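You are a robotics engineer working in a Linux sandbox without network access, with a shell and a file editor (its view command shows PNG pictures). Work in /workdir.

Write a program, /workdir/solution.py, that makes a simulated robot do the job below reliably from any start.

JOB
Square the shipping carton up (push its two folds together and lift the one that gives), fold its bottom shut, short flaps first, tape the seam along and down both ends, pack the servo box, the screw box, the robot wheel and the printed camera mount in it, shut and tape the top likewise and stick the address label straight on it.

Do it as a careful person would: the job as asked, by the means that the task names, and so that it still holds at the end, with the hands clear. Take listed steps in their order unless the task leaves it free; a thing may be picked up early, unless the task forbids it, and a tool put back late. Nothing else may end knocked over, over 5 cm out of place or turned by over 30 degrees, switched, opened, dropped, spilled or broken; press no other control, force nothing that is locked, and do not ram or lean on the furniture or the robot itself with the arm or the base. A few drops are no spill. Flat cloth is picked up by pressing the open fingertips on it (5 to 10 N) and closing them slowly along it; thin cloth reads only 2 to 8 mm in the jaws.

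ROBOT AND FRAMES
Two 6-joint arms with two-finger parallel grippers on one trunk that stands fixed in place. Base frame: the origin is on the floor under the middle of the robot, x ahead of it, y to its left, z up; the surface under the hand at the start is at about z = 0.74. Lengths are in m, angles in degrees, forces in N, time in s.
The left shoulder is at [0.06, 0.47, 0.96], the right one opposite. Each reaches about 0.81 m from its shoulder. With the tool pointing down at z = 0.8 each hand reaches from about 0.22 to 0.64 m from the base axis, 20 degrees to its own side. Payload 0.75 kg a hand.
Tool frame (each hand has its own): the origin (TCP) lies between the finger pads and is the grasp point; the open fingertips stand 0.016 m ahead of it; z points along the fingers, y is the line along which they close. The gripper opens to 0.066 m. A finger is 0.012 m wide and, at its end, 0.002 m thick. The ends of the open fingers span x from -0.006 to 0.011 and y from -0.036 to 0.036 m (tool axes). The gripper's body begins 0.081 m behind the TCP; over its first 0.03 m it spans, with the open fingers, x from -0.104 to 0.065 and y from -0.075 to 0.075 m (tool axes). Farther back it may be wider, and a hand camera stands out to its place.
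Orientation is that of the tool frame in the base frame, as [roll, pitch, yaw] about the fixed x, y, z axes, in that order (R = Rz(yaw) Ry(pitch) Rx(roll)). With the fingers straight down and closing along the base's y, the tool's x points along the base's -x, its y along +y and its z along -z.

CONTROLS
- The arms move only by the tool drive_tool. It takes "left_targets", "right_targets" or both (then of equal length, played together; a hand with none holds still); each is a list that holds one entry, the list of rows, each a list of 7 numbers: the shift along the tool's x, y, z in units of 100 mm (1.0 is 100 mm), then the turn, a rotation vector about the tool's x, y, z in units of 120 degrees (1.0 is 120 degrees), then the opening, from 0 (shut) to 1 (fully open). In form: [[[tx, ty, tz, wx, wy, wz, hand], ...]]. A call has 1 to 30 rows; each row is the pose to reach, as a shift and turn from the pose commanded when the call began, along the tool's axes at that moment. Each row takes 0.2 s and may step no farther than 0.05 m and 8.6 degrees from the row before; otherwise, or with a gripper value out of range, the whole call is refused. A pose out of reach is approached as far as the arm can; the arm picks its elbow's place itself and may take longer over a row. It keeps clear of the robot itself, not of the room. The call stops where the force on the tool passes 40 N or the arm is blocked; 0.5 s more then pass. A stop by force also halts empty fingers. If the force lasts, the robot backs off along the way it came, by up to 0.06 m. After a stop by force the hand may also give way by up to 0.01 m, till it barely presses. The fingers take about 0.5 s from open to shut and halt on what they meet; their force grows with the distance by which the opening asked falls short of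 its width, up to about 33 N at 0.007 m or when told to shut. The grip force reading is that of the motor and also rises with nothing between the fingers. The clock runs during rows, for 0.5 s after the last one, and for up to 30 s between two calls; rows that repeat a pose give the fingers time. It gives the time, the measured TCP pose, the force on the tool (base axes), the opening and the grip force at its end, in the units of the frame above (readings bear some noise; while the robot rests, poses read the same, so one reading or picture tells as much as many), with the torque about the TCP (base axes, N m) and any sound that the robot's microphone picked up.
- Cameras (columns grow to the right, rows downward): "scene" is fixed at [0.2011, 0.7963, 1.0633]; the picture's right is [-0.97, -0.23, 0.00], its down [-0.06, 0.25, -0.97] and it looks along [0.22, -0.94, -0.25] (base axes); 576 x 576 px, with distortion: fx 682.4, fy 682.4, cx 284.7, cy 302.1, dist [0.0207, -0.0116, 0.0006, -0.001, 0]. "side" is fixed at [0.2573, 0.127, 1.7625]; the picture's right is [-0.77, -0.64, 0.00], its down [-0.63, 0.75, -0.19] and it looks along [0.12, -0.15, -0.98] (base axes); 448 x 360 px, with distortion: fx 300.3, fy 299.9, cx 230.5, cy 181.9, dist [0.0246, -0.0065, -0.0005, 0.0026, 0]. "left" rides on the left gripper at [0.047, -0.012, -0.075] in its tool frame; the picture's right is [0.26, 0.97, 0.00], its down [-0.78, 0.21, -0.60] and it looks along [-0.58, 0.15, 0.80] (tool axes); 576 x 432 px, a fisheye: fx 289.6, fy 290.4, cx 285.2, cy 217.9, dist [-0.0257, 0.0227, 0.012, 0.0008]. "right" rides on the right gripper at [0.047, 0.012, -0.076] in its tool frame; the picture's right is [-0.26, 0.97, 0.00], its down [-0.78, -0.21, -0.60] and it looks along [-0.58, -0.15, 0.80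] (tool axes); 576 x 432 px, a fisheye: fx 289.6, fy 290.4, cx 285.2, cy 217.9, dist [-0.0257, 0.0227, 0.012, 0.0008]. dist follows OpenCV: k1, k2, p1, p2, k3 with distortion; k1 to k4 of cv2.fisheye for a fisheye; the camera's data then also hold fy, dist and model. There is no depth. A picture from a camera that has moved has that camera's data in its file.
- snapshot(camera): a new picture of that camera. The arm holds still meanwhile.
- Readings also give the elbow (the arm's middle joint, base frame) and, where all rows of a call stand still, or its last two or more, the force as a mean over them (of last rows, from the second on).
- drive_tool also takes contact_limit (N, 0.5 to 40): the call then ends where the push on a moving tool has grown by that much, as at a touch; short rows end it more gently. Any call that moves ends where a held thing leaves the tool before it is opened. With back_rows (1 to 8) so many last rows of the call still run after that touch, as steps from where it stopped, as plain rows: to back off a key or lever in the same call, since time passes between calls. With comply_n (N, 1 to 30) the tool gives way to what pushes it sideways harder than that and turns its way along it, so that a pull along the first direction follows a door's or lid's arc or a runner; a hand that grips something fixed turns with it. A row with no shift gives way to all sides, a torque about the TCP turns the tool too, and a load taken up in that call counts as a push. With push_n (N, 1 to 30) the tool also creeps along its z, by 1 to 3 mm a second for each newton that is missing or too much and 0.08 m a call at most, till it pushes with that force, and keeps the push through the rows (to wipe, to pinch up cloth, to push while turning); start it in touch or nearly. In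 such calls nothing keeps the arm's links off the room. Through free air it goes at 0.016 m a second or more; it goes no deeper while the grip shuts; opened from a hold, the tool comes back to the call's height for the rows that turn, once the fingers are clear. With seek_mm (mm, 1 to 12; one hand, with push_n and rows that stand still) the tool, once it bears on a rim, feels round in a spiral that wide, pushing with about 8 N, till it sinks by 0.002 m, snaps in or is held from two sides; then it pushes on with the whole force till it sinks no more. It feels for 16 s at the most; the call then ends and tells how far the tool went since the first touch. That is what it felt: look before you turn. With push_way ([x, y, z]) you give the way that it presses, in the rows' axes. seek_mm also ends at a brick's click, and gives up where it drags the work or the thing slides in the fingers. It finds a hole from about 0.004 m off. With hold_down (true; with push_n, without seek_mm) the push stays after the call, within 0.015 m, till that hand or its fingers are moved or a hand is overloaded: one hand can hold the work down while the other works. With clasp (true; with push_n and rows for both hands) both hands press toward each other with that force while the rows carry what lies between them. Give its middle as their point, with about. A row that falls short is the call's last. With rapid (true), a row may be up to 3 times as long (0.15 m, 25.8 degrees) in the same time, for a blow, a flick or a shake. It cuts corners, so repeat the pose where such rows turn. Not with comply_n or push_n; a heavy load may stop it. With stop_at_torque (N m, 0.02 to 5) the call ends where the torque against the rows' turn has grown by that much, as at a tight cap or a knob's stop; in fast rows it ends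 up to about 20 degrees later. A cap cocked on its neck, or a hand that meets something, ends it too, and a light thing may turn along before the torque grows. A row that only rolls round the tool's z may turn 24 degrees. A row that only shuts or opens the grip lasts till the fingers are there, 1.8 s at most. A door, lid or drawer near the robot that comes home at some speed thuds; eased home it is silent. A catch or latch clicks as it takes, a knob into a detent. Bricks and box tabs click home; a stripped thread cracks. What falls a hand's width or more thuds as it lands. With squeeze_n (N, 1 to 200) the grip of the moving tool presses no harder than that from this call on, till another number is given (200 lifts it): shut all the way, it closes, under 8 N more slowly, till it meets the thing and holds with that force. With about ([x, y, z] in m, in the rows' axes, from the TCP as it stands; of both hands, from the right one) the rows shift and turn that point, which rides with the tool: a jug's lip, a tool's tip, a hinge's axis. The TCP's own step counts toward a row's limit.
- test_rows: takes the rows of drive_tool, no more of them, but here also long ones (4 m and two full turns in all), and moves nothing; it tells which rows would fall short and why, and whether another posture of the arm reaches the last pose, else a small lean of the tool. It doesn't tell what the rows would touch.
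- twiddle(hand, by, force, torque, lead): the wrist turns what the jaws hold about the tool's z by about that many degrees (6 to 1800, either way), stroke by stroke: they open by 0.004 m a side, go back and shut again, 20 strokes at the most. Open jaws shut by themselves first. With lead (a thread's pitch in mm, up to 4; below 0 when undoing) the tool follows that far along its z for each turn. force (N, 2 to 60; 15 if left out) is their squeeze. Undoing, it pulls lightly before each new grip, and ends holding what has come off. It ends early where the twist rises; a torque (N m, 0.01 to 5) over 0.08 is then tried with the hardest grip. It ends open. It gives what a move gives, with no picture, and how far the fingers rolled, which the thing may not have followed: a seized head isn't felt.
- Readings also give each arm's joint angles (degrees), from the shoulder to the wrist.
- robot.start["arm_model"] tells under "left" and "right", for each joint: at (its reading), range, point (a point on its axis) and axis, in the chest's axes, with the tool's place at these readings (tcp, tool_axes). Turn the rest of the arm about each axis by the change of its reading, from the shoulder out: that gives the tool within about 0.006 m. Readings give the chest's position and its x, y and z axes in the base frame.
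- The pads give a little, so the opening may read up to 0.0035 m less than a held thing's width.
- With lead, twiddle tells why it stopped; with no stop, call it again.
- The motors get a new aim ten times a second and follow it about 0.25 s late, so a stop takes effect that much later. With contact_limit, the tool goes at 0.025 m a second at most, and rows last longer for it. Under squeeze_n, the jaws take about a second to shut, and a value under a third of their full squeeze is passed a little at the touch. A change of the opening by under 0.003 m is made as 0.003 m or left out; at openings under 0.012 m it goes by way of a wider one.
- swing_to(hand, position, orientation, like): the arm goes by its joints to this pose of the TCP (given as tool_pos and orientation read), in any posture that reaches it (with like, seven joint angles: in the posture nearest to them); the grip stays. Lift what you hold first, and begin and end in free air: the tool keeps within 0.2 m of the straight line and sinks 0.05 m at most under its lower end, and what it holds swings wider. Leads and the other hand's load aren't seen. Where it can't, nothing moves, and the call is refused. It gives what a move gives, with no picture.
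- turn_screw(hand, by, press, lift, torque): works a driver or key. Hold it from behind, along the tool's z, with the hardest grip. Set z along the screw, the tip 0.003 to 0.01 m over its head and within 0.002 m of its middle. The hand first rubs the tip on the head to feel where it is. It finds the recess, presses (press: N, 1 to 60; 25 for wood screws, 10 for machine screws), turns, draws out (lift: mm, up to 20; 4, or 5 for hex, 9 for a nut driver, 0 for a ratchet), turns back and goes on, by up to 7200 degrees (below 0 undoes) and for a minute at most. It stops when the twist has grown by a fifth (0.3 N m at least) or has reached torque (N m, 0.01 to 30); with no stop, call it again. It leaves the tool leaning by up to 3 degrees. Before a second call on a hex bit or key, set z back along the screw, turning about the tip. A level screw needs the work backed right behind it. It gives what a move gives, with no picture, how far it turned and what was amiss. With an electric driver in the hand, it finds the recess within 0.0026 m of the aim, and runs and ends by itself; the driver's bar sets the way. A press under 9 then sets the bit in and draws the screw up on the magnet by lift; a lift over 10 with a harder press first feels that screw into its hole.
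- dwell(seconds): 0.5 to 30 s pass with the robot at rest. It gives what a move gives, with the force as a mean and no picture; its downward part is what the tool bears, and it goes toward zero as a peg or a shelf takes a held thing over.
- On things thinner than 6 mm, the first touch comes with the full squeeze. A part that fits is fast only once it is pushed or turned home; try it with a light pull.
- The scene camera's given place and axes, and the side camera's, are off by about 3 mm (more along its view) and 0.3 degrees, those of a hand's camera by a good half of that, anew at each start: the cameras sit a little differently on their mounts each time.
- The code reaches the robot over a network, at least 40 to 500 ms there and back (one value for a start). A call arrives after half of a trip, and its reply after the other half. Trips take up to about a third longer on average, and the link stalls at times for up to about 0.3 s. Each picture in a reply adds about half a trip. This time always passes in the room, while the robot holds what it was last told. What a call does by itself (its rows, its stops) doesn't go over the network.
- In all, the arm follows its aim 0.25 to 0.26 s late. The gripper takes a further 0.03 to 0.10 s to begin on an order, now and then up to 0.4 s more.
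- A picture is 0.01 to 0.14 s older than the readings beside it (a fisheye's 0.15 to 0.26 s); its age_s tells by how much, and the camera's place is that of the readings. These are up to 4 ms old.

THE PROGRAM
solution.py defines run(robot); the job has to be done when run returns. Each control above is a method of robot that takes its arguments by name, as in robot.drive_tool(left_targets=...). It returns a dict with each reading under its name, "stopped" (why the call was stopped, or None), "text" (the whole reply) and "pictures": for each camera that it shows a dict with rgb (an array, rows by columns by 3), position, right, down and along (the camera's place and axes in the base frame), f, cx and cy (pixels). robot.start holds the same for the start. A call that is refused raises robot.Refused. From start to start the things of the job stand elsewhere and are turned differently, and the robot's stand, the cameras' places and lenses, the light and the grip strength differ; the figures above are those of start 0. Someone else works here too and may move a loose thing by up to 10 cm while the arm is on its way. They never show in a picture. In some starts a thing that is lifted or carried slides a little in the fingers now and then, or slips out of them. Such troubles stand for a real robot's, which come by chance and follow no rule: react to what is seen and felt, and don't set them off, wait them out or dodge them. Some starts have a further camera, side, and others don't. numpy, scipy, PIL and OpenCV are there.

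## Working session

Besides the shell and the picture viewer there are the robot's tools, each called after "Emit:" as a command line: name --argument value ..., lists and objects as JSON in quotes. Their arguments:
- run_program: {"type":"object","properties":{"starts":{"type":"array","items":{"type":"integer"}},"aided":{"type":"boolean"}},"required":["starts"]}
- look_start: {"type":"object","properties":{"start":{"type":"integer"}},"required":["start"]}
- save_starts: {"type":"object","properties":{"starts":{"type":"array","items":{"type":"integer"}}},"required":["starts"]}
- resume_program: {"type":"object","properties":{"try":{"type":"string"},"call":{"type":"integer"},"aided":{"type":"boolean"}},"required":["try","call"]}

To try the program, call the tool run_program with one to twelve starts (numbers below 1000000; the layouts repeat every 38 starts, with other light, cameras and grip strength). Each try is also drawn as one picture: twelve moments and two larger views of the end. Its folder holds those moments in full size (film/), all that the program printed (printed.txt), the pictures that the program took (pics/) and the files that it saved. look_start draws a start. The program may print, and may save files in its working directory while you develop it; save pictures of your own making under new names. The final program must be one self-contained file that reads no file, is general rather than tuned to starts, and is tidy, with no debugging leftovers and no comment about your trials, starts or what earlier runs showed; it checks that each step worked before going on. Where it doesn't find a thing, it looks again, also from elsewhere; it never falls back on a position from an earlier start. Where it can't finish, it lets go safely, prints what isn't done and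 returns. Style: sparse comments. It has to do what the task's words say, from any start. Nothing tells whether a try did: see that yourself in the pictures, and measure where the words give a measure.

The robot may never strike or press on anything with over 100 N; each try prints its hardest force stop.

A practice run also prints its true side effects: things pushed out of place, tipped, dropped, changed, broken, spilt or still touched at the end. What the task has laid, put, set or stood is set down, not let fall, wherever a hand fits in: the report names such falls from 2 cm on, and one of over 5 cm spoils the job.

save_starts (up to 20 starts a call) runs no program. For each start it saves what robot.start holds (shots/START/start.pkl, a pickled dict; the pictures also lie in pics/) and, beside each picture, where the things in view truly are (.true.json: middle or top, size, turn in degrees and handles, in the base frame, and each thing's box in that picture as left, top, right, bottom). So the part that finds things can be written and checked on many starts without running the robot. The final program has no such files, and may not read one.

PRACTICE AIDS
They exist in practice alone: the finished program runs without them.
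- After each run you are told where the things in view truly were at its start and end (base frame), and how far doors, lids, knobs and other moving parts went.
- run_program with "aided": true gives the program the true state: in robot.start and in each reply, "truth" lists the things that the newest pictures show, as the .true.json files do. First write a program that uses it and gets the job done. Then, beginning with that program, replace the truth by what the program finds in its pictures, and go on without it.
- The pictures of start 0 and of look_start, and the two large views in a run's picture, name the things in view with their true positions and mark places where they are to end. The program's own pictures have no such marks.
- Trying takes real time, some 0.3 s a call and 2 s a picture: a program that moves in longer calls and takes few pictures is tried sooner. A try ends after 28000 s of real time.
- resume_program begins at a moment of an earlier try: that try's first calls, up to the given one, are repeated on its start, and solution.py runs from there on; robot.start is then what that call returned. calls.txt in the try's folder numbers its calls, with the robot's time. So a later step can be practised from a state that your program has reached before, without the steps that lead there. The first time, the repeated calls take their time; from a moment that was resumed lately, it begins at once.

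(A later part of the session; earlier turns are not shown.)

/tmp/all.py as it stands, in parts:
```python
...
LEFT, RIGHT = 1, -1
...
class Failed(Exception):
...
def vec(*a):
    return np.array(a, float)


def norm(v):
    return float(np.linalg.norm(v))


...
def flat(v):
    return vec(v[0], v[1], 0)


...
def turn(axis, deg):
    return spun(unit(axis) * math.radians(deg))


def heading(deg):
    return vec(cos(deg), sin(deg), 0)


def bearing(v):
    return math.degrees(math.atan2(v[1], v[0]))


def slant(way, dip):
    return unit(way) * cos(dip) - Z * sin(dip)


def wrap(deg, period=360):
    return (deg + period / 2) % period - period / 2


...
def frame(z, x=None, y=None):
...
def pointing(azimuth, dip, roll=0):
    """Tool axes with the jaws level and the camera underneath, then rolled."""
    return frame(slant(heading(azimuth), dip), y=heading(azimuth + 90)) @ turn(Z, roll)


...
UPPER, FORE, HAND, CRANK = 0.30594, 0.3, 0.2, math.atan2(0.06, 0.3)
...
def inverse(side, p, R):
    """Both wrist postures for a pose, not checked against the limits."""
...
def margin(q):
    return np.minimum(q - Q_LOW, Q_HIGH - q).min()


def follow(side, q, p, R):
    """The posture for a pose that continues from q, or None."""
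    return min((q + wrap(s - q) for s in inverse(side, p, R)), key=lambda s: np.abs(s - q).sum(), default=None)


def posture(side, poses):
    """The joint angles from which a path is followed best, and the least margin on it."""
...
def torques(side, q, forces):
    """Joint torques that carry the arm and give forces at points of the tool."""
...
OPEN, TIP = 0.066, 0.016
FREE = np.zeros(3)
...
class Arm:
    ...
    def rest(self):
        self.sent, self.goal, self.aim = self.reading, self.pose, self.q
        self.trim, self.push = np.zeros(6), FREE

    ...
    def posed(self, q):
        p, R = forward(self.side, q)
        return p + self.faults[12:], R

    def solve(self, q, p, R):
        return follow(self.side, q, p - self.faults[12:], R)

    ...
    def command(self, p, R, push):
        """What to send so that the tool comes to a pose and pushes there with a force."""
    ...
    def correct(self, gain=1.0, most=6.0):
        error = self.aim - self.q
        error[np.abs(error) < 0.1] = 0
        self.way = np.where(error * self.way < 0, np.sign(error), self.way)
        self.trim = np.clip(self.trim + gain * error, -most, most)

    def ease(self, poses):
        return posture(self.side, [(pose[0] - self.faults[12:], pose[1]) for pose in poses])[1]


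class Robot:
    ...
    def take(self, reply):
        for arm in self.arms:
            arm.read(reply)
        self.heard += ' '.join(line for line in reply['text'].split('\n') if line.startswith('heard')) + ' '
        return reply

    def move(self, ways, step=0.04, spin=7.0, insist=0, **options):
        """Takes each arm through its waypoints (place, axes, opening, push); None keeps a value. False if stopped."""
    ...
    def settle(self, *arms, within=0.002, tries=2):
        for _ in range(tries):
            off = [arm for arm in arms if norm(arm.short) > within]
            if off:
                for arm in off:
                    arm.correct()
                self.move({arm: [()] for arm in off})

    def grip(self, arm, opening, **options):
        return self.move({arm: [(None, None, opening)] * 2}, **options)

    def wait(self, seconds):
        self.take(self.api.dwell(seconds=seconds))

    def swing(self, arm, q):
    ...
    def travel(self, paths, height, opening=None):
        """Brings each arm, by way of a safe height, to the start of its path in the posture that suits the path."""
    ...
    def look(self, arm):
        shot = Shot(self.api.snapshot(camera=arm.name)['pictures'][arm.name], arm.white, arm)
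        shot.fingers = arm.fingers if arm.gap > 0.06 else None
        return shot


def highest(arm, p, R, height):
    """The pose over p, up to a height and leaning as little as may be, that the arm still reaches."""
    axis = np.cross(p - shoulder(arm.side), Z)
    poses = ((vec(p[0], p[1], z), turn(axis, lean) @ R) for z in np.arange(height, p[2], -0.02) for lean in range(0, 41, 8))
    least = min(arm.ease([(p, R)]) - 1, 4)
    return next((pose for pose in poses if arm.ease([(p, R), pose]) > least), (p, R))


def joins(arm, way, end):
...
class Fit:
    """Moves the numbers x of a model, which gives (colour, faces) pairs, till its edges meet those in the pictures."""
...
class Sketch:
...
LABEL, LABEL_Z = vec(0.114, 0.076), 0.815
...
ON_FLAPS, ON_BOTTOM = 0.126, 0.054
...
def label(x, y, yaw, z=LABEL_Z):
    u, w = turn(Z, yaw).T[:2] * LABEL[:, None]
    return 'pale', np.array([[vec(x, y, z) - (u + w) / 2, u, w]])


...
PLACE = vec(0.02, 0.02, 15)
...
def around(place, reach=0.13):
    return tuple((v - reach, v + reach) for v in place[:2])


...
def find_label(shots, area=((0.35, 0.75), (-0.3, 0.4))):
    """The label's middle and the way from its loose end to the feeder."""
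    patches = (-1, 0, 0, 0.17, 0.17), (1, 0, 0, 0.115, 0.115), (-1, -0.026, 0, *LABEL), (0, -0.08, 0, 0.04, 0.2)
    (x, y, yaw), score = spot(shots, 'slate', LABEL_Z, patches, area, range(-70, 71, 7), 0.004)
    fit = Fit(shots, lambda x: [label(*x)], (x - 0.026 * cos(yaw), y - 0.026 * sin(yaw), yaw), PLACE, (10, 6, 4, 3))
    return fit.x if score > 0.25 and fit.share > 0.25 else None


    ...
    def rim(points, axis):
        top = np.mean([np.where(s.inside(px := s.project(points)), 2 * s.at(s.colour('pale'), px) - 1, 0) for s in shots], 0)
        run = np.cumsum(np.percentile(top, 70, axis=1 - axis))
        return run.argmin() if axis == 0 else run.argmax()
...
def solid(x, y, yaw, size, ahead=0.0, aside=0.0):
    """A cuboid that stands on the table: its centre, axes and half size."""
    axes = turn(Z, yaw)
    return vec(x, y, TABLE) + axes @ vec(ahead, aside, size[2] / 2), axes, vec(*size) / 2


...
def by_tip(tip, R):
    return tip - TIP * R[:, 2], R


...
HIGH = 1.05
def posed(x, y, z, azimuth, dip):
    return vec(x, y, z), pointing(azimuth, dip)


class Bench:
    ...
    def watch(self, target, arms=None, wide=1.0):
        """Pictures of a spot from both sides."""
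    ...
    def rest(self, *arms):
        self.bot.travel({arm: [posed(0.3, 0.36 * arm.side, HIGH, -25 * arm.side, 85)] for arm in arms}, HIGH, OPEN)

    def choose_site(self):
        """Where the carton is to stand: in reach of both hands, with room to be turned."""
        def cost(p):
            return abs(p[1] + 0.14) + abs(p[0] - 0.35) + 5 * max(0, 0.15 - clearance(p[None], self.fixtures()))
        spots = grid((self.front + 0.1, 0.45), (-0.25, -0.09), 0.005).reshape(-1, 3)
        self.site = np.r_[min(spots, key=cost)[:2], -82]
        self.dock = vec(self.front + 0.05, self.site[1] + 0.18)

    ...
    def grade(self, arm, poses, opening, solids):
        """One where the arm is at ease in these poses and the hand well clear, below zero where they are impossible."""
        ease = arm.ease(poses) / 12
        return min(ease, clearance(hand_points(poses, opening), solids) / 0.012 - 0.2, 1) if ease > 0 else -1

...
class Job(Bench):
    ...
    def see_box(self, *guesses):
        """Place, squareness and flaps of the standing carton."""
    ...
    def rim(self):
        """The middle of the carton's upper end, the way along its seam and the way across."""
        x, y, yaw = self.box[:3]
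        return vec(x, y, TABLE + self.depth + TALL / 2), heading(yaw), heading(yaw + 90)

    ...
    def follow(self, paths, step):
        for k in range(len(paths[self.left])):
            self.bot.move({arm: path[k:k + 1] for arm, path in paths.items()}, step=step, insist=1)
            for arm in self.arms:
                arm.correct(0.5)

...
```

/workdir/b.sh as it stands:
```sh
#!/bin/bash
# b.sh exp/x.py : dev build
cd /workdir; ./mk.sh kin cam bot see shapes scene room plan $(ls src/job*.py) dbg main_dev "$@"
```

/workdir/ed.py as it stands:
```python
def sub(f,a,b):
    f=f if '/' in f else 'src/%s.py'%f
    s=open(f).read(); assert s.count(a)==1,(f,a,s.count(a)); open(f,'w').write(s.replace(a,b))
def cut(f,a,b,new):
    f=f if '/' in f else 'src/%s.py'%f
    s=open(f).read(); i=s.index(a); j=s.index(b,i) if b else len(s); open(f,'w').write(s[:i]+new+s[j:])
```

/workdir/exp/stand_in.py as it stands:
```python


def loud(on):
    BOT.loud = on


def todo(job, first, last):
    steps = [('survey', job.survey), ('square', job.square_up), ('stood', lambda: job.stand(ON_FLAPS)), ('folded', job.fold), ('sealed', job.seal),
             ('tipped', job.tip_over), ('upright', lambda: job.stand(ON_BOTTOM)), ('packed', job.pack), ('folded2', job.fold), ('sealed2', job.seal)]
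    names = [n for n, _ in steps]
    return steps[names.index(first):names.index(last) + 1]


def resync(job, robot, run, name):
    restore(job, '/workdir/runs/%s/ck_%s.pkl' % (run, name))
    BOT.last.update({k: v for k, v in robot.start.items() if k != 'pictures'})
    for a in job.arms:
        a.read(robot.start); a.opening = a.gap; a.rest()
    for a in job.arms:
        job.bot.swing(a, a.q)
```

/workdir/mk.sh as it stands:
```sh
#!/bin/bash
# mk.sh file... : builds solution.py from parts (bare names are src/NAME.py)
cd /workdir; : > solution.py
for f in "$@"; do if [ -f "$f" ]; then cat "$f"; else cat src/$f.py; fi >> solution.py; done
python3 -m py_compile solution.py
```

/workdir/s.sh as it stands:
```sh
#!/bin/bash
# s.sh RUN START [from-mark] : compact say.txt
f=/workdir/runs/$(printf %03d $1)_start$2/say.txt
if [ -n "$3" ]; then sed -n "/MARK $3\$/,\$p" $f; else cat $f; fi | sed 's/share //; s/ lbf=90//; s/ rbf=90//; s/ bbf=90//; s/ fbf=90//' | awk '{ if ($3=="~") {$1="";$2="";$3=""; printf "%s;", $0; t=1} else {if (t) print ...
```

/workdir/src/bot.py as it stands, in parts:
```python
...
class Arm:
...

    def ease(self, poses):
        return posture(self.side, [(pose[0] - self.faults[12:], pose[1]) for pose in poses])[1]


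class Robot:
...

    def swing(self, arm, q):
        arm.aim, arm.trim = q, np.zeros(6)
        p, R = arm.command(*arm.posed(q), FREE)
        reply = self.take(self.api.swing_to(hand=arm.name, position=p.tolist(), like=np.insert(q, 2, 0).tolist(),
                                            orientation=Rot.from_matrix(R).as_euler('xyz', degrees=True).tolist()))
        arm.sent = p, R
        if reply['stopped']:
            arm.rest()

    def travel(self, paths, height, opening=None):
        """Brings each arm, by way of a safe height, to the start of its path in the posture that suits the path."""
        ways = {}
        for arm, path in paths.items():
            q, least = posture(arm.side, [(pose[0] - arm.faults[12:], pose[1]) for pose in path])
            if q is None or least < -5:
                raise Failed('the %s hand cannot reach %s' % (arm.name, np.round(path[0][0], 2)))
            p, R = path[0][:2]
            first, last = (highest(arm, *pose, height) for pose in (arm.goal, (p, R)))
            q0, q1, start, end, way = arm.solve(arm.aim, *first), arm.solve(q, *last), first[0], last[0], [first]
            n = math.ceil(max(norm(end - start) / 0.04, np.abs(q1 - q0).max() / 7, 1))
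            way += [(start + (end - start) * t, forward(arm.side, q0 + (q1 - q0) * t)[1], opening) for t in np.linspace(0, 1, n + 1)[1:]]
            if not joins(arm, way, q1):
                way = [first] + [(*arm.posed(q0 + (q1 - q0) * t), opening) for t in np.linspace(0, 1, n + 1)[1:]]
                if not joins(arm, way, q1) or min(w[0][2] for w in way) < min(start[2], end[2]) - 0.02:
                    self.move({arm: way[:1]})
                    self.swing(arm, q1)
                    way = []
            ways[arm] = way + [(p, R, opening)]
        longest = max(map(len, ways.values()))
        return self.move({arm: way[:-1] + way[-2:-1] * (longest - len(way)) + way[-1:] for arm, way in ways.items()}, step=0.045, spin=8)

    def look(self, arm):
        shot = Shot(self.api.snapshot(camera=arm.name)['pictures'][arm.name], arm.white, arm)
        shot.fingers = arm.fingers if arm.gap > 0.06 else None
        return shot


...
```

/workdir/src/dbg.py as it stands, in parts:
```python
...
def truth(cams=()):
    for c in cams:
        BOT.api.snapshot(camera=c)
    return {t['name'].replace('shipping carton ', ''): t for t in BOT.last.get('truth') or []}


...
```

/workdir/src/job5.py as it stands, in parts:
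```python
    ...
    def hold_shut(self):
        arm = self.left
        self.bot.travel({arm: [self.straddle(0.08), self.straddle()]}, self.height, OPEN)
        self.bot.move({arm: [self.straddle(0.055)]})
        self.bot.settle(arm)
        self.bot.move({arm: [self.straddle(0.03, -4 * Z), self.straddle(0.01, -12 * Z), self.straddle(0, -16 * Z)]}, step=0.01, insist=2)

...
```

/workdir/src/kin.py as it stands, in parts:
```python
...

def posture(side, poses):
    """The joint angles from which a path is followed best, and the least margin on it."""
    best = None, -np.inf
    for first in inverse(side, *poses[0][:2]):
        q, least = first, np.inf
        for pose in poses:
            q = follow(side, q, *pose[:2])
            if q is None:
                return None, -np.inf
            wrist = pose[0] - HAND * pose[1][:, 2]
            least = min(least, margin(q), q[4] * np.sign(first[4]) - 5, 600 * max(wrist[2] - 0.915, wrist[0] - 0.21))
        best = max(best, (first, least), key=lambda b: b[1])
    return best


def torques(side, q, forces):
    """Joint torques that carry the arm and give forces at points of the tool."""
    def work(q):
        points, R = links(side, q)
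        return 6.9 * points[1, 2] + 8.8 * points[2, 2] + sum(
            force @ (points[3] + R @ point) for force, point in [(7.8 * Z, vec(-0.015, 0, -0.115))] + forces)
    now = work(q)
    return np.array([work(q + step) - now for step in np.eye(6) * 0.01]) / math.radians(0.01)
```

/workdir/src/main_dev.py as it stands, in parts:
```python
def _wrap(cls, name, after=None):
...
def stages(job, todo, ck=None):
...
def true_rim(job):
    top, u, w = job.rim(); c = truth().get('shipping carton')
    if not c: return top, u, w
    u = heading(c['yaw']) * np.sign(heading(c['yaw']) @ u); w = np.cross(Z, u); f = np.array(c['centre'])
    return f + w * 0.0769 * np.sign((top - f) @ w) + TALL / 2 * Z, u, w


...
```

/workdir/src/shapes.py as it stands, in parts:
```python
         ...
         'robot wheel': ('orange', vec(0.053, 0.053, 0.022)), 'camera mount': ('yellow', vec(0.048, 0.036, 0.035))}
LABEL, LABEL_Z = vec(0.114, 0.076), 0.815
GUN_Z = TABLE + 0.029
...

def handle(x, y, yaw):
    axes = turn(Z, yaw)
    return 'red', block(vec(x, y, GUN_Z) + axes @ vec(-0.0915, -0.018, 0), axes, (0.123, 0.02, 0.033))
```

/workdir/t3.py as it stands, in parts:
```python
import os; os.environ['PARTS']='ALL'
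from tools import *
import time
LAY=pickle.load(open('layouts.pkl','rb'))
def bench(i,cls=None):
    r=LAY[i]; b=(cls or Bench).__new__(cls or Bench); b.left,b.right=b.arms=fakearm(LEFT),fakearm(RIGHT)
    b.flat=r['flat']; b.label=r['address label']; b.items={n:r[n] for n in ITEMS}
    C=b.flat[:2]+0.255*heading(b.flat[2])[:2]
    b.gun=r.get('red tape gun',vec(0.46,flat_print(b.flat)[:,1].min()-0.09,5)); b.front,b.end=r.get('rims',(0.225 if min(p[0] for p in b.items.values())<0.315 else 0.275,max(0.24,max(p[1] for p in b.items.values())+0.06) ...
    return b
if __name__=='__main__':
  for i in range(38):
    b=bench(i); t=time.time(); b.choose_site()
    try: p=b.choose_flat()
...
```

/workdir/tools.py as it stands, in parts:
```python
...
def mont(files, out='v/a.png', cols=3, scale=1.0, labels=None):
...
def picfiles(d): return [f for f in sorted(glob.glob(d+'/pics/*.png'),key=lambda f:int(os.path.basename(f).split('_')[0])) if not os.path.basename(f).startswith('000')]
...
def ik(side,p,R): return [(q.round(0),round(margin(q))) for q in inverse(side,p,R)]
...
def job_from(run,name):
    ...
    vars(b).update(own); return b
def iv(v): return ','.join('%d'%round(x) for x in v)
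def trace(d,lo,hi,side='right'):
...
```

Emit:
resume_program --try "066_start5" --call 833 --aided true

```text
start 5: the program ran to its end; ended at 1193 s after 41 calls; force stops 0; side effects: none; picture: runs/067_start5/film.png
truly, at the start (base frame, m): shipping carton middle [0.351, -0.098, 0.742], turned -63.0 degrees; servo box middle [0.302, 0.077, 0.754], turned -64.0 degrees; shipping carton inside top [0.311, -0.118, 0.818], turned -63.0 degrees; screw box middle [0.346, 0.168, 0.756], turned 28.0 degrees; robot wheel middle [0.354, 0.271, 0.751], turned -15.0 degrees; printed camera mount middle [0.504, 0.011, 0.757], turned 105.0 degrees; address label middle [0.511, 0.219, 0.815], turned -106.0 degrees; label feeder middle [0.536, 0.212, 0.777], turned -106.0 degrees; shipping carton left bottom flap middle [0.262, -0.109, 0.748], turned to 0.0 degrees (shut 90.0, open 0.0); shipping carton front bottom flap middle [0.272, -0.138, 0.742], turned to 0.0 degrees (shut 90.0, open 0.0); shipping carton left top flap middle [0.414, -0.033, 0.748], turned to 0.0 degrees (shut 90.0, open 0.0); shipping carton left wall middle [0.338, -0.071, 0.748], turned to 2.0 degrees (shut 90.0, open 0.0); shipping carton back bottom flap middle [0.339, -0.272, 0.751], turned to 0.0 degrees (shut 90.0, open 0.0); shipping carton front top flap middle [0.43, -0.058, 0.742], turned to 0.0 degrees (shut 90.0, open 0.0); shipping carton back wall middle [0.418, -0.232, 0.751], turned to 178.0 degrees (shut 90.0, open 0.0); shipping carton back top flap middle [0.498, -0.192, 0.751], turned to 0.0 degrees (shut 90.0, open 0.0)
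truly, at the end (base frame, m): shipping carton middle [0.433, -0.122, 0.792], turned -97.0 degrees; printed camera mount middle [0.504, 0.011, 0.757], turned 105.0 degrees; address label middle [0.328, -0.106, 0.846], turned 173.0 degrees; shipping carton left top flap middle [0.366, -0.045, 0.839], turned to 89.7 degrees (shut 90.0, open 0.0); shipping carton left wall middle [0.37, -0.007, 0.792], turned to 89.5 degrees (shut 90.0, open 0.0); shipping carton back top flap middle [0.318, -0.109, 0.843], turned to 90.0 degrees (shut 90.0, open 0.0); shipping carton front top flap middle [0.395, -0.118, 0.843], turned to 90.0 degrees (shut 90.0, open 0.0); shipping carton right top flap middle [0.348, -0.181, 0.839], turned to 89.7 degrees (shut 90.0, open 0.0); shipping carton back wall middle [0.28, -0.104, 0.792], turned to 90.5 degrees (shut 90.0, open 0.0); shipping carton left bottom flap middle [0.366, -0.045, 0.745], turned to 89.7 degrees (shut 90.0, open 0.0); shipping carton right wall middle [0.343, -0.219, 0.792], turned to 89.5 degrees (shut 90.0, open 0.0); label feeder middle [0.536, 0.212, 0.777], turned -106.0 degrees; red tape gun middle [0.473, -0.48, 0.769], turned -15.0 degrees
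truly, parts that move: shipping carton left bottom flap turns from 90 (shut) to 0 (open) degrees: 0 at the start, 0 to 89.7 on the way, 89.7 at the end; shipping carton front bottom flap turns from 90 (shut) to 0 (open) degrees: 0 at the start, 0 to 0 on the way, 0 at the end; shipping carton left top flap turns from 90 (shut) to 0 (open) degrees: 0 at the start, 0 to 89.8 on the way, 89.7 at the end; shipping carton left wall turns from 90 (shut) to 0 (open) degrees: 2 at the start, 2 to 89.5 on the way, 89.5 at the end; shipping carton back bottom flap turns from 90 (shut) to 0 (open) degrees: 0 at the start, 0 to 90 on the way, 90 at the end; shipping carton front top flap turns from 90 (shut) to 0 (open) degrees: 0 at the start, 0 to 90.1 on the way, 90 at the end; shipping carton back wall turns from 90 (shut) to 0 (open) degrees: 178 at the start, 90.5 to 178 on the way, 90.5 at the end; shipping carton back top flap turns from 90 (shut) to 0 (open) degrees: 0 at the start, 0 to 90.1 on the way, 90 at the end
```

```bash
cd /workdir && sed "s/'size': '76,114,0', //; s/'//g" runs/067_start5/say.txt | cut -c1-200; python3 - <<'E'
from tools import *
F=picfiles('runs/067_start5'); S=[f for f in F if 'scene' in f]; R=[f for f in F if 'right' in f]; L=[f for f in F if 'left' in f]; print(len(S),len(R),len(L))
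ims=[cv2.imread(f)[150:340,230:450] for f in S]
mont(ims,'v/a.png',5,1.25); mont([cv2.imread(f)[:330,60:520] for f in R[:2]+R[-1:]+L[-3:]],'v/b.png',3,0.9)
E
```

```text
1169 #712 over {centre: 319,-137,898, yaw: 177.0, tilt: 34, foot_top_z: [0.869, 0.927]} l 321,-97,927 F 0,0,3 g0.0  
1169 #712 MARK over
1171 #714 down {centre: 319,-136,874, yaw: 177.0, tilt: 34, foot_top_z: [0.845, 0.902]} l 321,-95,902 F 2,-1,4 g0.0  
1172 #716 down {centre: 322,-135,866, yaw: 177.0, tilt: 24, foot_top_z: [0.845, 0.887]} l 325,-90,887 F 2,-1,3 g0.3  
1173 #718 down {centre: 322,-132,858, yaw: 177.0, tilt: 13, foot_top_z: [0.845, 0.871]} l 324,-84,872 F 1,-1,2 g0.0  
1174 #720 down {centre: 323,-132,854, yaw: 177.0, tilt: 0, foot_top_z: [0.845, 0.863]} l 325,-84,863 F -6,8,3 g0.3  
1179 #726 pressed {centre: 323,-132,853, yaw: 177.0, tilt: 0, foot_top_z: [0.845, 0.861]} l 326,-84,861 F -3,4,2 g0.3  
1181 #728 wiped {centre: 325,-131,853, yaw: 177.0, tilt: 0, foot_top_z: [0.845, 0.861]} l 327,-83,861 F -4,6,3 g0.3  
1181 #728 MARK wiped
1182 #730 opened {centre: 325,-132,855, yaw: 177.0, tilt: 0, foot_top_z: [0.845, 0.866]} l 328,-85,871 F 5,-6,-6 g14.2  
1184 #733 back {centre: 325,-130,851, yaw: 177.0, tilt: 0, foot_top_z: [0.845, 0.857]} l 326,-74,867 F 6,-8,-6 g14.2  
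1185 #735 back {centre: 325,-129,846, yaw: 177.0, tilt: 0, foot_top_z: [0.845, 0.848]} l 328,-60,868 F 6,-8,-6 g14.2  
1186 #737 back {centre: 325,-129,846, yaw: 177.0, tilt: 0, foot_top_z: [0.845, 0.847]} l 329,-34,869 F 6,-7,-5 g14.2  
1188 #739 away {centre: 325,-129,846, yaw: 177.0, tilt: 0, foot_top_z: [0.845, 0.847]} l 331,3,938 F 1,-1,-5 g66.0  
1192 #743 done {centre: 328,-106,846, yaw: 173.0, tilt: 0, foot_top_z: [0.845, 0.847]} l 331,3,940 F 1,-3,-4 g66.0  
1192 #745 320,-138,846 -94.12600320489315
13 3 6
```

View /workdir/v/a.png

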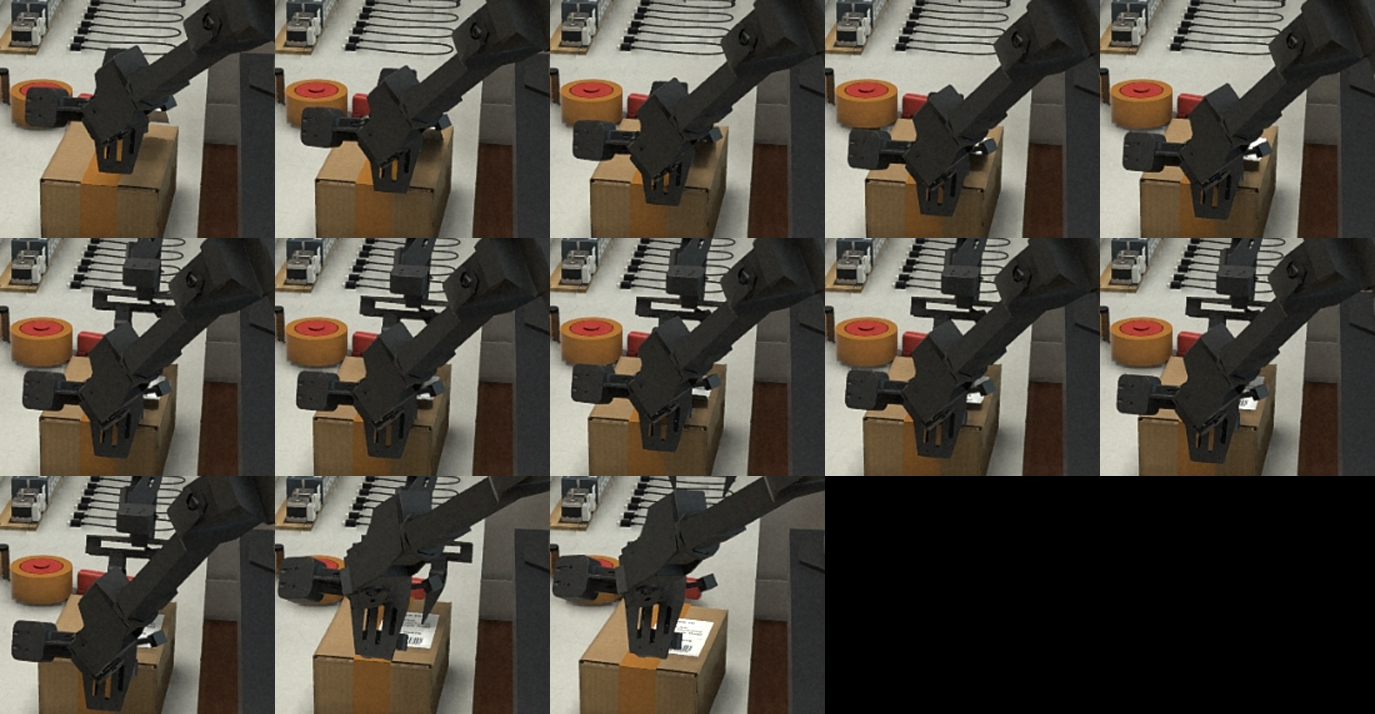

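View /workdir/v/b.png

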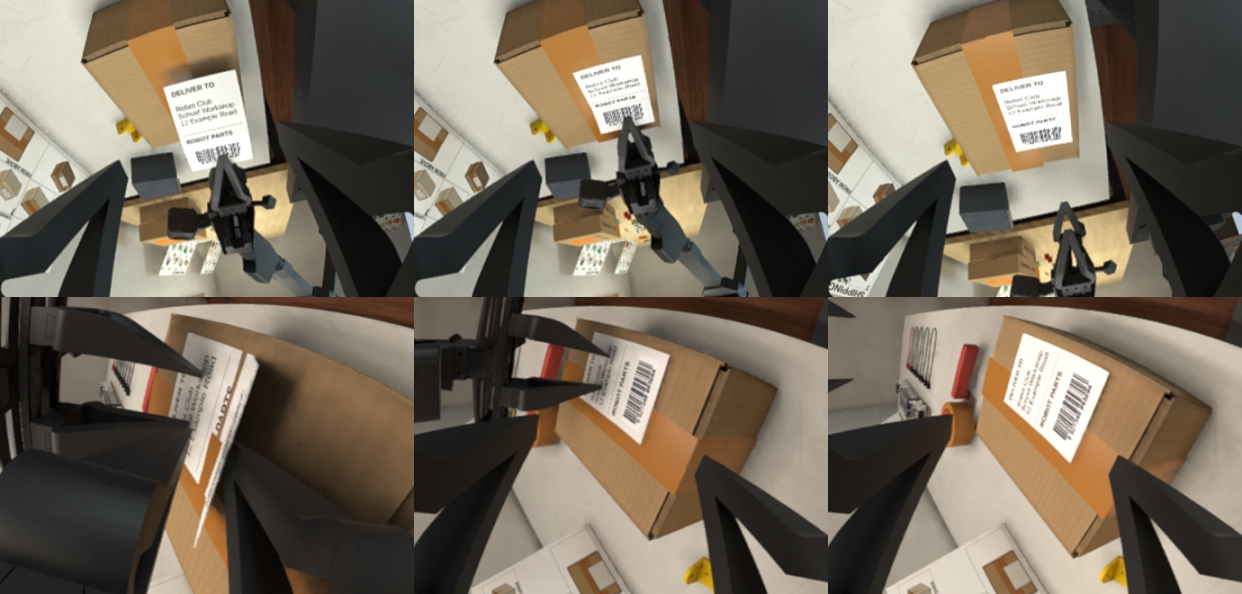

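```bash
cd /workdir && cat > src/job7.py <<'E'

    def take_label(self):
        """Pinches the label's loose end and peels it off the feeder; gives the hand's skew against it."""
        arm, solids = self.left, [solid(*self.box[:3], (0.218, 0.158, 0.106))]
        self.rest(self.right)
        for wide in (1.0, 1.3):
            found = find_label(self.watch(vec(*self.label[:2], LABEL_Z), [arm], wide), around(self.label, 0.16))
            if found is not None:
                self.label = found
                break
        else:
            raise Failed('the label is not on its feeder')
        (x, y, yaw), way = self.label, heading(self.label[2])
        end = vec(x, y, LABEL_Z + 0.002) - LABEL[0] / 2 * way
        paths = {(dip, skew): [on_label(end - back * way + up * Z, yaw, dip, skew) for back, up in ((0.05, 0.02), (0.032, 0.002), (0, 0), (0.01, 0.03), (0.05, 0.09))]
                 for dip in (20, 27, 34) for skew in (0, -15, 15, -30, 30, -45)}
        (dip, skew), path = max(paths.items(), key=lambda plan: min(self.grade(arm, plan[1], 0.03, solids), 0.8))
        self.bot.travel({arm: path}, self.height, 0.03)
        self.bot.move({arm: path[1:2]})
        self.bot.settle(arm)
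        self.bot.move({arm: path[2:3]}, step=0.015)
        self.bot.settle(arm)
        self.bot.grip(arm, 0, squeeze_n=15)
        self.bot.wait(0.5)
        self.bot.move({arm: path[3:]}, step=0.012, insist=2)
        return skew

    def smoothing(self, along, gap, height=0.0, push=FREE):
        top, u, w = self.rim()
        return (*by_tip(top + along * u - LABEL_ASIDE * w + (height + 0.002) * Z, pointing(bearing(-u), 65)), gap, push)

    def lay_label(self, skew):
        """Lines the held label up over the near flap, lays it down and presses its far end on; False if the hand is empty."""
        def at(back, up, dip=20, gap=0.0):
            return (*on_label(end - back * u + up * Z, yaw, dip, skew), gap)

        left, right, (top, u, w) = self.left, self.right, self.rim()
        end = aim = top - 0.038 * u - LABEL_ASIDE * w + 0.002 * Z
        yaw = bearing(u)
        self.bot.travel({right: [(aim + 0.18 * u + 0.17 * Z, pointing(bearing(-u), 55))]}, HIGH, OPEN)
        self.bot.travel({left: [at(0, 0.075), at(0.014, 0.006, 25), at(0.07, 0.012, 25)]}, 0.97)
        for _ in range(4):
            self.bot.settle(left)
            guess = np.r_[aim[:2], bearing(u), aim[2] + 0.075]
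            fit = Fit([self.bot.look(right)], lambda x: [held_label(*x)], guess, (0.012, 0.012, 10, 0.005), (24, 16, 10, 6, 4, 3))
            if fit.share < 0.3:
                return False
            off = guess - fit.x
            if norm(off[:3] * (1, 1, 0.002)) < 0.004:
                break
            end, yaw = end + flat(off), yaw + off[2]
            self.bot.move({left: [at(0, 0.075)]})
        for pose in (at(0, 0.052), at(0.003, 0.035), at(0.007, 0.02, 22), at(0.01, 0.007, 25)):
            self.bot.move({left: [pose]}, step=0.01)
            left.correct(0.5)
        self.bot.travel({right: [self.smoothing(0.045, 0.04, 0.03), self.smoothing(0, 0.04)]}, 0.9, 0.04)
        self.bot.settle(right)
        for along in (0.045, 0.015):
            self.bot.move({right: [self.smoothing(along, 0.04, 0.008), self.smoothing(along, 0.04, 0, -6 * Z), ()]}, step=0.012)
            if along > 0.02:
                self.bot.move({right: [self.smoothing(along, 0.04, 0.008)]})
        self.bot.move({left: [at(0.01, 0.011, 25, 0.014)] * 3 + [at(0.06, 0.011, 25, 0.014), at(0.09, 0.08, 35, OPEN)]}, step=0.01, insist=2, squeeze_n=200)
        return True

    def smooth_label(self):
        """The left hand steadies the carton while the right hand strokes the label from end to end."""
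        top, u, w = self.rim()
        steady = [(*by_tip(top - 0.088 * u + 0.04 * w + up * Z, pointing(bearing(u), 50)), 0.03, -force * Z) for up, force in ((0.04, 0), (0.002, 0), (0.002, 12))]
        self.bot.travel({self.left: steady}, 0.9, 0.03)
        self.bot.move({self.left: steady}, step=0.015)
        for gap in (0.052, 0.018):
            for end in (-0.052, 0.052):
                self.bot.move({self.right: [self.smoothing(self.right.goal[0] @ u - top @ u - 0.007, None, 0.012), self.smoothing(0, gap, 0.012), (),
                                            self.smoothing(0, gap, 0, -5 * Z), self.smoothing(end, gap, 0, 2 * np.sign(end) * u - 5 * Z)]}, step=0.012)
        self.bot.move({self.left: steady[::-1], self.right: [self.smoothing(0.052, 0.018), self.smoothing(0.052, 0.018, 0.05)]}, step=0.02)

    def stick_label(self):
        for _ in range(3):
            skew = self.take_label()
            if self.lay_label(skew):
                self.smooth_label()
                shots, (top, u, w) = self.see_box(self.box), self.rim()
                fit = Fit(shots, lambda x: [label(*x, top[2] + 0.002)], np.r_[(top - LABEL_ASIDE * w)[:2], bearing(u)], PLACE, (20, 12, 6, 4, 3))
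                if fit.share < 0.5 or abs(fit.x[2] - bearing(u)) > 6:
                    raise Failed('the label does not lie straight')
                return
            self.bot.grip(self.left, OPEN, squeeze_n=200)
        raise Failed('the label could not be taken')
E
python3 - <<'E'
from ed import *
sub('shapes','def handle(','''def held_label(x, y, yaw, z):
    """The label drooping from its pinched end, whose middle is at x, y, z."""
    across = LABEL[1] * heading(yaw + 90)
    corner, faces = vec(x, y, z) - across / 2, []
    for dip in (22, 33, 37):
        faces.append([corner, LABEL[0] / 3 * slant(heading(yaw), dip), across])
        corner = corner + faces[-1][1]
    return 'pale', np.array(faces)


def handle(''')
sub('shapes',"LABEL, LABEL_Z = vec(0.114, 0.076), 0.815","LABEL, LABEL_Z, LABEL_ASIDE = vec(0.114, 0.076), 0.815, 0.032")
sub('plan','SLOTS =','''def on_label(end, yaw, dip, skew):
    """The left hand on the faces of the label's end, which slopes down by dip."""
    R = turn(heading(yaw + 90), dip) @ frame(heading(yaw + skew), x=heading(yaw + skew - 90))
    return by_tip(end + 0.015 * slant(heading(yaw), dip), R)


SLOTS =''')
E
cat > t16.py <<'E'
from t3 import *
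for i in range(38):
    b=bench(i,Job); b.choose_site(); x,y,yaw=b.label; way=heading(yaw); end=vec(x,y,LABEL_Z)-0.057*way; solids=[solid(*b.site[:2],-93,(0.218,0.158,0.106))]
    paths = {(dip, skew): [on_label(end - back * way + up * Z, yaw, dip, skew) for back, up in ((0.05, 0.02), (0.032, 0.002), (0, 0), (0.01, 0.03), (0.05, 0.09))]
                 for dip in (20, 27, 34) for skew in (0, -15, 15, -30, 30, -45)}
    k,path=max(paths.items(), key=lambda plan: min(b.grade(b.left, plan[1], 0.03, solids), 0.8)); g=b.grade(b.left,path,0.03,solids)
    u=heading(-93); e=vec(*b.site[:2],0.846)-0.038*u-0.032*heading(-3)
    lay=b.left.ease([on_label(e-bk*u+up*Z,-93,d,k[1]) for bk,up,d in ((0,0.075,20),(0.014,0.006,25),(0.07,0.012,25),(0.09,0.08,35))])
    if k!=(20,0) or g<0.8 or lay<10: print(i,b.label.round(2),k,round(g,2),round(lay))
E
python3 t16.py
```

```text
0 [ 0.56  0.12 26.  ] (20, -15) 1 22
3 [0.5  0.29 4.  ] (20, 30) 1 7
8 [0.59 0.02 5.  ] (20, -30) 1 7
10 [0.54 0.   0.  ] (20, -30) 1 11
14 [0.5  0.21 0.  ] (20, -30) 1 11Traceback (most recent call last):
  File "/workdir/t16.py", line 9, in <module>
    if k!=(20,0) or g<0.8 or lay<10: print(i,b.label.round(2),k,round(g,2),round(lay))
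                                                                           ~~~~~^^^^^
OverflowError: cannot convert float infinity to integer
```

```bash
cd /workdir && python3 - <<'E'
from ed import *
cut('job7',"        (x, y, yaw), way = self.label","        self.bot.travel({arm: path}, self.height, 0.03)",'''        skew, path = self.plan_label()
''')
sub('job7',"        arm, solids = self.left, [solid(*self.box[:3], (0.218, 0.158, 0.106))]\n","        arm = self.left\n")
sub('job7',"    def take_label(self):",'''    def plan_label(self):
        """The left hand's skew against the label, and its way onto the loose end and off the feeder."""
        def grade(skew, path):
            laying = [on_label(aim - back * u + up * Z, bearing(u), dip, skew) for back, up, dip in ((0, 0.075, 20), (0.06, 0.01, 25))]
            return min(self.grade(self.left, path, 0.03, [solid(*self.box[:3], (0.218, 0.158, 0.106))]), self.left.ease(laying) / 12, 0.7)

        (x, y, yaw), (top, u, w) = self.label, self.rim()
        way, aim = heading(yaw), top - 0.038 * u - LABEL_ASIDE * w
        end = vec(x, y, LABEL_Z + 0.002) - LABEL[0] / 2 * way
        steps = (0.032, 0.03), (0.03, 0.005), (0, 0), (0.01, 0.03), (0.035, 0.09)
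        return max(((skew, [on_label(end - back * way + up * Z, yaw, dip, skew) for back, up in steps])
                    for skew in (0, -15, 15, -30, 30, -45) for dip in (20, 27, 34)), key=lambda plan: grade(*plan))

    def take_label(self):''')
E
cat > t16.py <<'E'
from t3 import *
for i in range(38):
    b=bench(i,Job); b.choose_site(); b.depth=ON_BOTTOM; b.box=np.r_[b.site[:2],-93,[90]*5]
    skew,path=b.plan_label(); g=b.grade(b.left,path,0.03,[solid(*b.box[:3], (0.218, 0.158, 0.106))]); dip=round(-math.degrees(math.asin(path[0][1][2,2])))
    if skew or dip>20 or g<0.7: print(i,b.label.round(2),skew,dip,round(g,2),end=' | ')
E
python3 t16.py
sed -i "s/('sealed2', job.seal)\]/('sealed2', job.seal), ('label', job.stick_label)]/" exp/stand_in.py
cat >> src/main_dev.py <<'E'
def label_state():
    T = truth(['scene']); l, c = T.get('address label'), T.get('shipping carton')
    if not l or not c: return (l and iv(np.array(l['centre']) * 1000),)
    top, u, w = true_rim(JOB)
    return 'label', iv((np.array(l['centre']) - top) @ np.column_stack([u, w, Z]) * 1000), 'yaw %.0f' % wrap(l['yaw'] - c['yaw'] - 90, 180), l['foot_top_z']
for _n in ('take_label', 'lay_label', 'smooth_label'):
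    _wrap(Job, _n, lambda s, r, *a: (r, *label_state()))
E
cat > exp/r2.py <<'E'


def run(robot):
    job = Job(robot)
    stages(job, todo(job, 'label', 'label'), ('065_start5', 'sealed2'))
E
./b.sh exp/stand_in.py exp/r2.py
```

```text
0 [ 0.56  0.12 26.  ] 0 34 1 | 3 [0.5  0.29 4.  ] 0 27 1 | 8 [0.59 0.02 5.  ] -30 17 1 | 10 [0.54 0.   0.  ] -30 17 1 | 18 [ 0.44  0.04 -4.  ] 0 34 0.72 | 19 [ 0.58  0.08 17.  ] -15 19 1 | 20 [ 0.6   0.02 12.  ] -30 29 0.83 | 24 [ 0.45 -0.03 14.  ] -15 33 0.57 | 27 [ 0.56  0.07 17.  ] -15 26 0.85 | 28 [ 0.56  0.07 27.  ] -30 23 0.71 | 30 [0.54 0.   0.  ] -30 17 1 | 35 [ 0.59  0.08 19.  ] 0 34 0.82 | 36 [0.54 0.   0.  ] -30 17 1 | 
```

Emit:
resume_program --try "065_start5" --call 804 --aided true

```text
start 5: the program ran to its end; ended at 1148 s after 18 calls; force stops 0; side effects: order label is still touched; picture: runs/068_start5/film.png
truly, at the start (base frame, m): shipping carton middle [0.351, -0.098, 0.742], turned -63.0 degrees; servo box middle [0.302, 0.077, 0.754], turned -64.0 degrees; shipping carton inside top [0.311, -0.118, 0.818], turned -63.0 degrees; screw box middle [0.346, 0.168, 0.756], turned 28.0 degrees; robot wheel middle [0.354, 0.271, 0.751], turned -15.0 degrees; printed camera mount middle [0.504, 0.011, 0.757], turned 105.0 degrees; address label middle [0.511, 0.219, 0.815], turned -106.0 degrees; label feeder middle [0.536, 0.212, 0.777], turned -106.0 degrees; shipping carton left bottom flap middle [0.262, -0.109, 0.748], turned to 0.0 degrees (shut 90.0, open 0.0); shipping carton front bottom flap middle [0.272, -0.138, 0.742], turned to 0.0 degrees (shut 90.0, open 0.0); shipping carton left top flap middle [0.414, -0.033, 0.748], turned to 0.0 degrees (shut 90.0,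 open 0.0); shipping carton left wall middle [0.338, -0.071, 0.748], turned to 2.0 degrees (shut 90.0, open 0.0); shipping carton back bottom flap middle [0.339, -0.272, 0.751], turned to 0.0 degrees (shut 90.0, open 0.0); shipping carton front top flap middle [0.43, -0.058, 0.742], turned to 0.0 degrees (shut 90.0, open 0.0); shipping carton back wall middle [0.418, -0.232, 0.751], turned to 178.0 degrees (shut 90.0, open 0.0); shipping carton back top flap middle [0.498, -0.192, 0.751], turned to 0.0 degrees (shut 90.0, open 0.0)
truly, at the end (base frame, m): shipping carton middle [0.428, -0.139, 0.792], turned -94.0 degrees; printed camera mount middle [0.504, 0.011, 0.757], turned 105.0 degrees; address label middle [0.467, 0.231, 0.939], turned -106.0 degrees; shipping carton right top flap middle [0.347, -0.204, 0.839], turned to 89.8 degrees (shut 90.0, open 0.0); label feeder middle [0.536, 0.212, 0.777], turned -106.0 degrees; shipping carton back top flap middle [0.313, -0.133, 0.843], turned to 90.1 degrees (shut 90.0, open 0.0); shipping carton right wall middle [0.344, -0.242, 0.792], turned to 89.5 degrees (shut 90.0, open 0.0); shipping carton front top flap middle [0.39, -0.137, 0.843], turned to 90.1 degrees (shut 90.0, open 0.0); shipping carton back wall middle [0.275, -0.131, 0.792], turned to 90.5 degrees (shut 90.0, open 0.0); shipping carton left top flap middle [0.356, -0.067, 0.839], turned to 89.8 degrees (shut 90.0, open 0.0); shipping carton left wall middle [0.358, -0.028, 0.792], turned to 89.5 degrees (shut 90.0, open 0.0); red tape gun middle [0.473, -0.48, 0.769], turned -15.0 degrees
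truly, parts that move: shipping carton left bottom flap turns from 90 (shut) to 0 (open) degrees: 0 at the start, 0 to 0 on the way, 0 at the end; shipping carton front bottom flap turns from 90 (shut) to 0 (open) degrees: 0 at the start, 0 to 0 on the way, 0 at the end; shipping carton left top flap turns from 90 (shut) to 0 (open) degrees: 0 at the start, 0 to 89.8 on the way, 89.8 at the end; shipping carton left wall turns from 90 (shut) to 0 (open) degrees: 2 at the start, 2 to 89.5 on the way, 89.5 at the end; shipping carton back bottom flap turns from 90 (shut) to 0 (open) degrees: 0 at the start, 0 to 0 on the way, 0 at the end; shipping carton front top flap turns from 90 (shut) to 0 (open) degrees: 0 at the start, 0 to 90.1 on the way, 90.1 at the end; shipping carton back wall turns from 90 (shut) to 0 (open) degrees: 178 at the start, 90.5 to 178 on the way, 90.5 at the end; shipping carton back top flap turns from 90 (shut) to 0 (open) degrees: 0 at the start, 0 to 90.1 on the way, 90.1 at the end
FAILED Refused('it found no way there; nothing moved')
```

```bash
cd /workdir && ./s.sh 68 5
```

```text
1144 #690 take_label 0 label -373,90,35 yaw 78 [0.849, 0.907]
```

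```bash
cd /workdir && python3 - <<'E'
from tools import *
b=job_from('065_start5','sealed2'); skew,path=b.plan_label(); top,u,w=b.rim(); aim=top-0.038*u-0.032*w
print(ik(LEFT,*path[2]),ik(LEFT,*path[4])); 
for bk,up,d in ((0,0.075,20),(0.06,0.01,25)): print(ik(LEFT,*on_label(aim-bk*u+up*Z,bearing(u),d,0)))
print(ik(LEFT,*highest(b.left,*path[4],0.97)),ik(LEFT,*highest(b.left,*on_label(aim+0.075*Z,bearing(u),20,0),0.97)))
trace('runs/068_start5',684,692,'left'); trace('runs/067_start5',704,710,'left')
E
tail -3 runs/068_start5/calls.txt; head -8 runs/067_start5/calls.txt | tail -1;  sed -n 834,842p runs/067_start5/calls.txt
```

```text
[(array([  40.,   34.,  132., -155.,   57.,  -96.]), 20), (array([ 40.,  34., 132.,  25., -57.,  84.]), 31)] [(array([  43.,   12.,  141., -146.,   46., -106.]), 22), (array([ 43.,  12., 141.,  34., -46.,  74.]), 22)]
[(array([ 54.,  37.,  89., 103.,  38., -33.]), 33), (array([ 54.,  37.,  89., -77., -38., 147.]), 28)]
[(array([ 49.,  38., 100., 107.,  42., -45.]), 32), (array([ 49.,  38., 100., -73., -42., 135.]), 32)]
[(array([  43.,   -1.,  139., -135.,   35., -121.]), 24), (array([ 43.,  -1., 139.,  45., -35.,  59.]), 24)] [(array([ 54.,  32.,  87.,  95.,  37., -22.]), 38), (array([ 54.,  32.,  87., -85., -37., 158.]), 17)]
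684 461,229,815 q 38,35,132,26,-55,85 aim 40,34,132,25,-57,84 sh 0,1,2 F -4,3,4 g30  
685 460,231,815 q 38,35,132,26,-55,85 aim 40,34,132,25,-57,84 sh 1,-1,2 F 4,-2,-8 g30  
686 463,227,821 q 38,34,132,25,-55,86 aim 40,34,132,25,-57,84 sh -1,3,-4 F -2,0,-6 g30  
687 465,226,830 q 38,33,132,26,-55,86 aim 40,34,132,25,-57,84 sh -4,4,-12 F -5,1,3 g0  
688 465,226,830 q 38,33,132,26,-55,85 aim 40,34,132,25,-57,84 sh -4,4,-12 F -4,2,2 g0  
689 427,238,910 q 42,12,141,34,-44,76 aim 42,12,141,34,-47,75 sh 1,2,-2 F 4,-5,-5 g0  
691 427,239,909 q 42,12,141,34,-43,76 aim 42,12,141,34,-47,75 sh 1,2,-2 F 2,-4,-6 g0  
692 428,236,972 q 42,0,138,44,-32,63 aim 42,0,139,45,-35,60 sh 0,4,-2 F -1,-1,-6 g0  
705 401,245,962 q 45,-2,144,-135,41,-116 aim 45,-2,144,-135,39,-118 sh -1,3,-2 F 0,-2,-6 g0  
706 376,132,973 q 60,13,99,-42,62,-97 aim 54,36,89,103,39,-32 sh -53,-229,-46 F -4,7,-2 g0  
707 350,10,976 q 52,25,74,15,64,-39 aim 54,36,89,103,39,-32 sh -27,-107,-49 F -5,6,-1 g0  
708 325,-98,931 q 53,36,88,102,41,-30 aim 54,36,89,103,39,-32 sh -2,1,-4 F 0,-1,3 g0  
709 321,-97,927 q 53,37,89,103,42,-31 aim 54,36,89,103,39,-32 sh 1,0,0 F 0,0,3 g0  
819 1143.6 s snapshot
820 1147.1 s drive_tool
821 1148.1 s drive_tool
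8 7.4 s snapshot
834 1152.8 s drive_tool
835 1158.0 s drive_tool
836 1163.2 s drive_tool
837 1168.2 s drive_tool
838 1169.0 s drive_tool
839 1169.1 s snapshot
840 1169.2 s snapshot
841 1169.4 s snapshot
842 1170.7 s drive_tool
```

```bash
cd /workdir && grep -n "posture(" src/*.py | cut -c1-110; python3 - <<'E'
from ed import *
cut('kin','def posture(','def torques(','''def postures(side, poses):
    """The joint angles from which a path can be followed, each with the least margin on it."""
    found = []
    for first in inverse(side, *poses[0][:2]):
        q, least = first, np.inf
        for pose in poses:
            q = follow(side, q, *pose[:2])
            if q is None:
                return []
            wrist = pose[0] - HAND * pose[1][:, 2]
            least = min(least, margin(q), q[4] * np.sign(first[4]) - 5, 600 * max(wrist[2] - 0.915, wrist[0] - 0.21))
        found.append((first, least))
    return found


''')
sub('bot','''    def ease(self, poses):
        return posture(self.side, [(pose[0] - self.faults[12:], pose[1]) for pose in poses])[1]
''','''    def postures(self, poses):
        return postures(self.side, [(pose[0] - self.faults[12:], pose[1]) for pose in poses])

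    def ease(self, poses):
        return max((least for _, least in self.postures(poses)), default=-np.inf)
''')
cut('bot','    def travel(','    def look(','''    def route(self, arm, path, height, opening):
        """Waypoints to the start of a path in a posture that suits it; where only a swing gets there, the arm swings now."""
        p, R = path[0][:2]
        first, last = (highest(arm, *pose, height) for pose in (arm.goal, (p, R)))
        for q, least in sorted(arm.postures(path), key=lambda k: -min(k[1], 14) - k[1] / 100 - 4 * (k[0][4] * arm.aim[4] > 0)):
            if least < -5:
                break
            q0, q1, start, end = arm.solve(arm.aim, *first), arm.solve(q, *last), first[0], last[0]
            shares = np.linspace(0, 1, math.ceil(max(norm(end - start) / 0.04, np.abs(q1 - q0).max() / 7, 1)) + 1)[1:]
            bowed = [(*arm.posed(q0 + (q1 - q0) * t), opening) for t in shares]
            straight = [(start + (end - start) * t, pose[1], opening) for t, pose in zip(shares, bowed)]
            for way in (straight, bowed):
                if joins(arm, [first] + way, q1) and min(pose[0][2] for pose in way) > min(start[2], end[2]) - 0.02:
                    return [first] + way + [(p, R, opening)]
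            self.move({arm: [first]})
            if self.swing(arm, q1):
                return [(p, R, opening)]
        raise Failed('the %s hand cannot reach %s' % (arm.name, np.round(p, 2)))

    def travel(self, paths, height, opening=None):
        """Brings each arm to the start of its path by way of a safe height."""
        ways = {arm: self.route(arm, path, height, opening) for arm, path in paths.items()}
        longest = max(map(len, ways.values()))
        ways = {arm: way[:-1] + (way[-2:-1] or [()]) * (longest - len(way)) + way[-1:] for arm, way in ways.items()}
        return self.move(ways, step=0.045, spin=8)

''')
cut('bot','    def swing(','    def route(','''    def swing(self, arm, q):
        kept = dict(vars(arm))
        arm.aim, arm.trim = q, np.zeros(6)
        p, R = arm.command(*arm.posed(q), FREE)
        try:
            reply = self.take(self.api.swing_to(hand=arm.name, position=p.tolist(), like=np.insert(q, 2, 0).tolist(),
                                                orientation=Rot.from_matrix(R).as_euler('xyz', degrees=True).tolist()))
        except self.api.Refused:
            vars(arm).update(kept)
            return False
        arm.sent = p, R
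        if reply['stopped']:
            arm.rest()
        return not reply['stopped']

''')
cut('job7',"        for wide in (1.0, 1.3):\n            found = find_label","        skew, path = self.plan_label()",'''        for wide in (1.0, 1.3, 1.0):
            found = find_label(self.watch(vec(*self.label[:2], LABEL_Z), [arm], wide), around(self.label, 0.16))
            if found is not None and norm((found - self.label) * (1, 1, 0.002)) < 0.012:
                break
            self.label = self.label if found is None else found
        else:
            raise Failed('the label is not on its feeder')
''')
sub('plan',"end + 0.015 * slant(heading(yaw), dip)","end + 0.013 * slant(heading(yaw), dip)")
sub('job7',"self.bot.travel({arm: path}, self.height, 0.03)","self.bot.travel({arm: path}, self.height, 0.024)")
sub('job7',"""        self.bot.move({arm: path[2:3]}, step=0.015)
        self.bot.settle(arm)
""","""        self.bot.move({arm: path[2:3]}, step=0.015)
        self.bot.settle(arm, within=0.003, tries=1)
""")
E
./b.sh exp/stand_in.py exp/r2.py
```

```text
src/bot.py:83:        return posture(self.side, [(pose[0] - self.faults[12:], pose[1]) for pose in poses])[1]
src/bot.py:184:            q, least = posture(arm.side, [(pose[0] - arm.faults[12:], pose[1]) for pose in path
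src/kin.py:145:def posture(side, poses):
```

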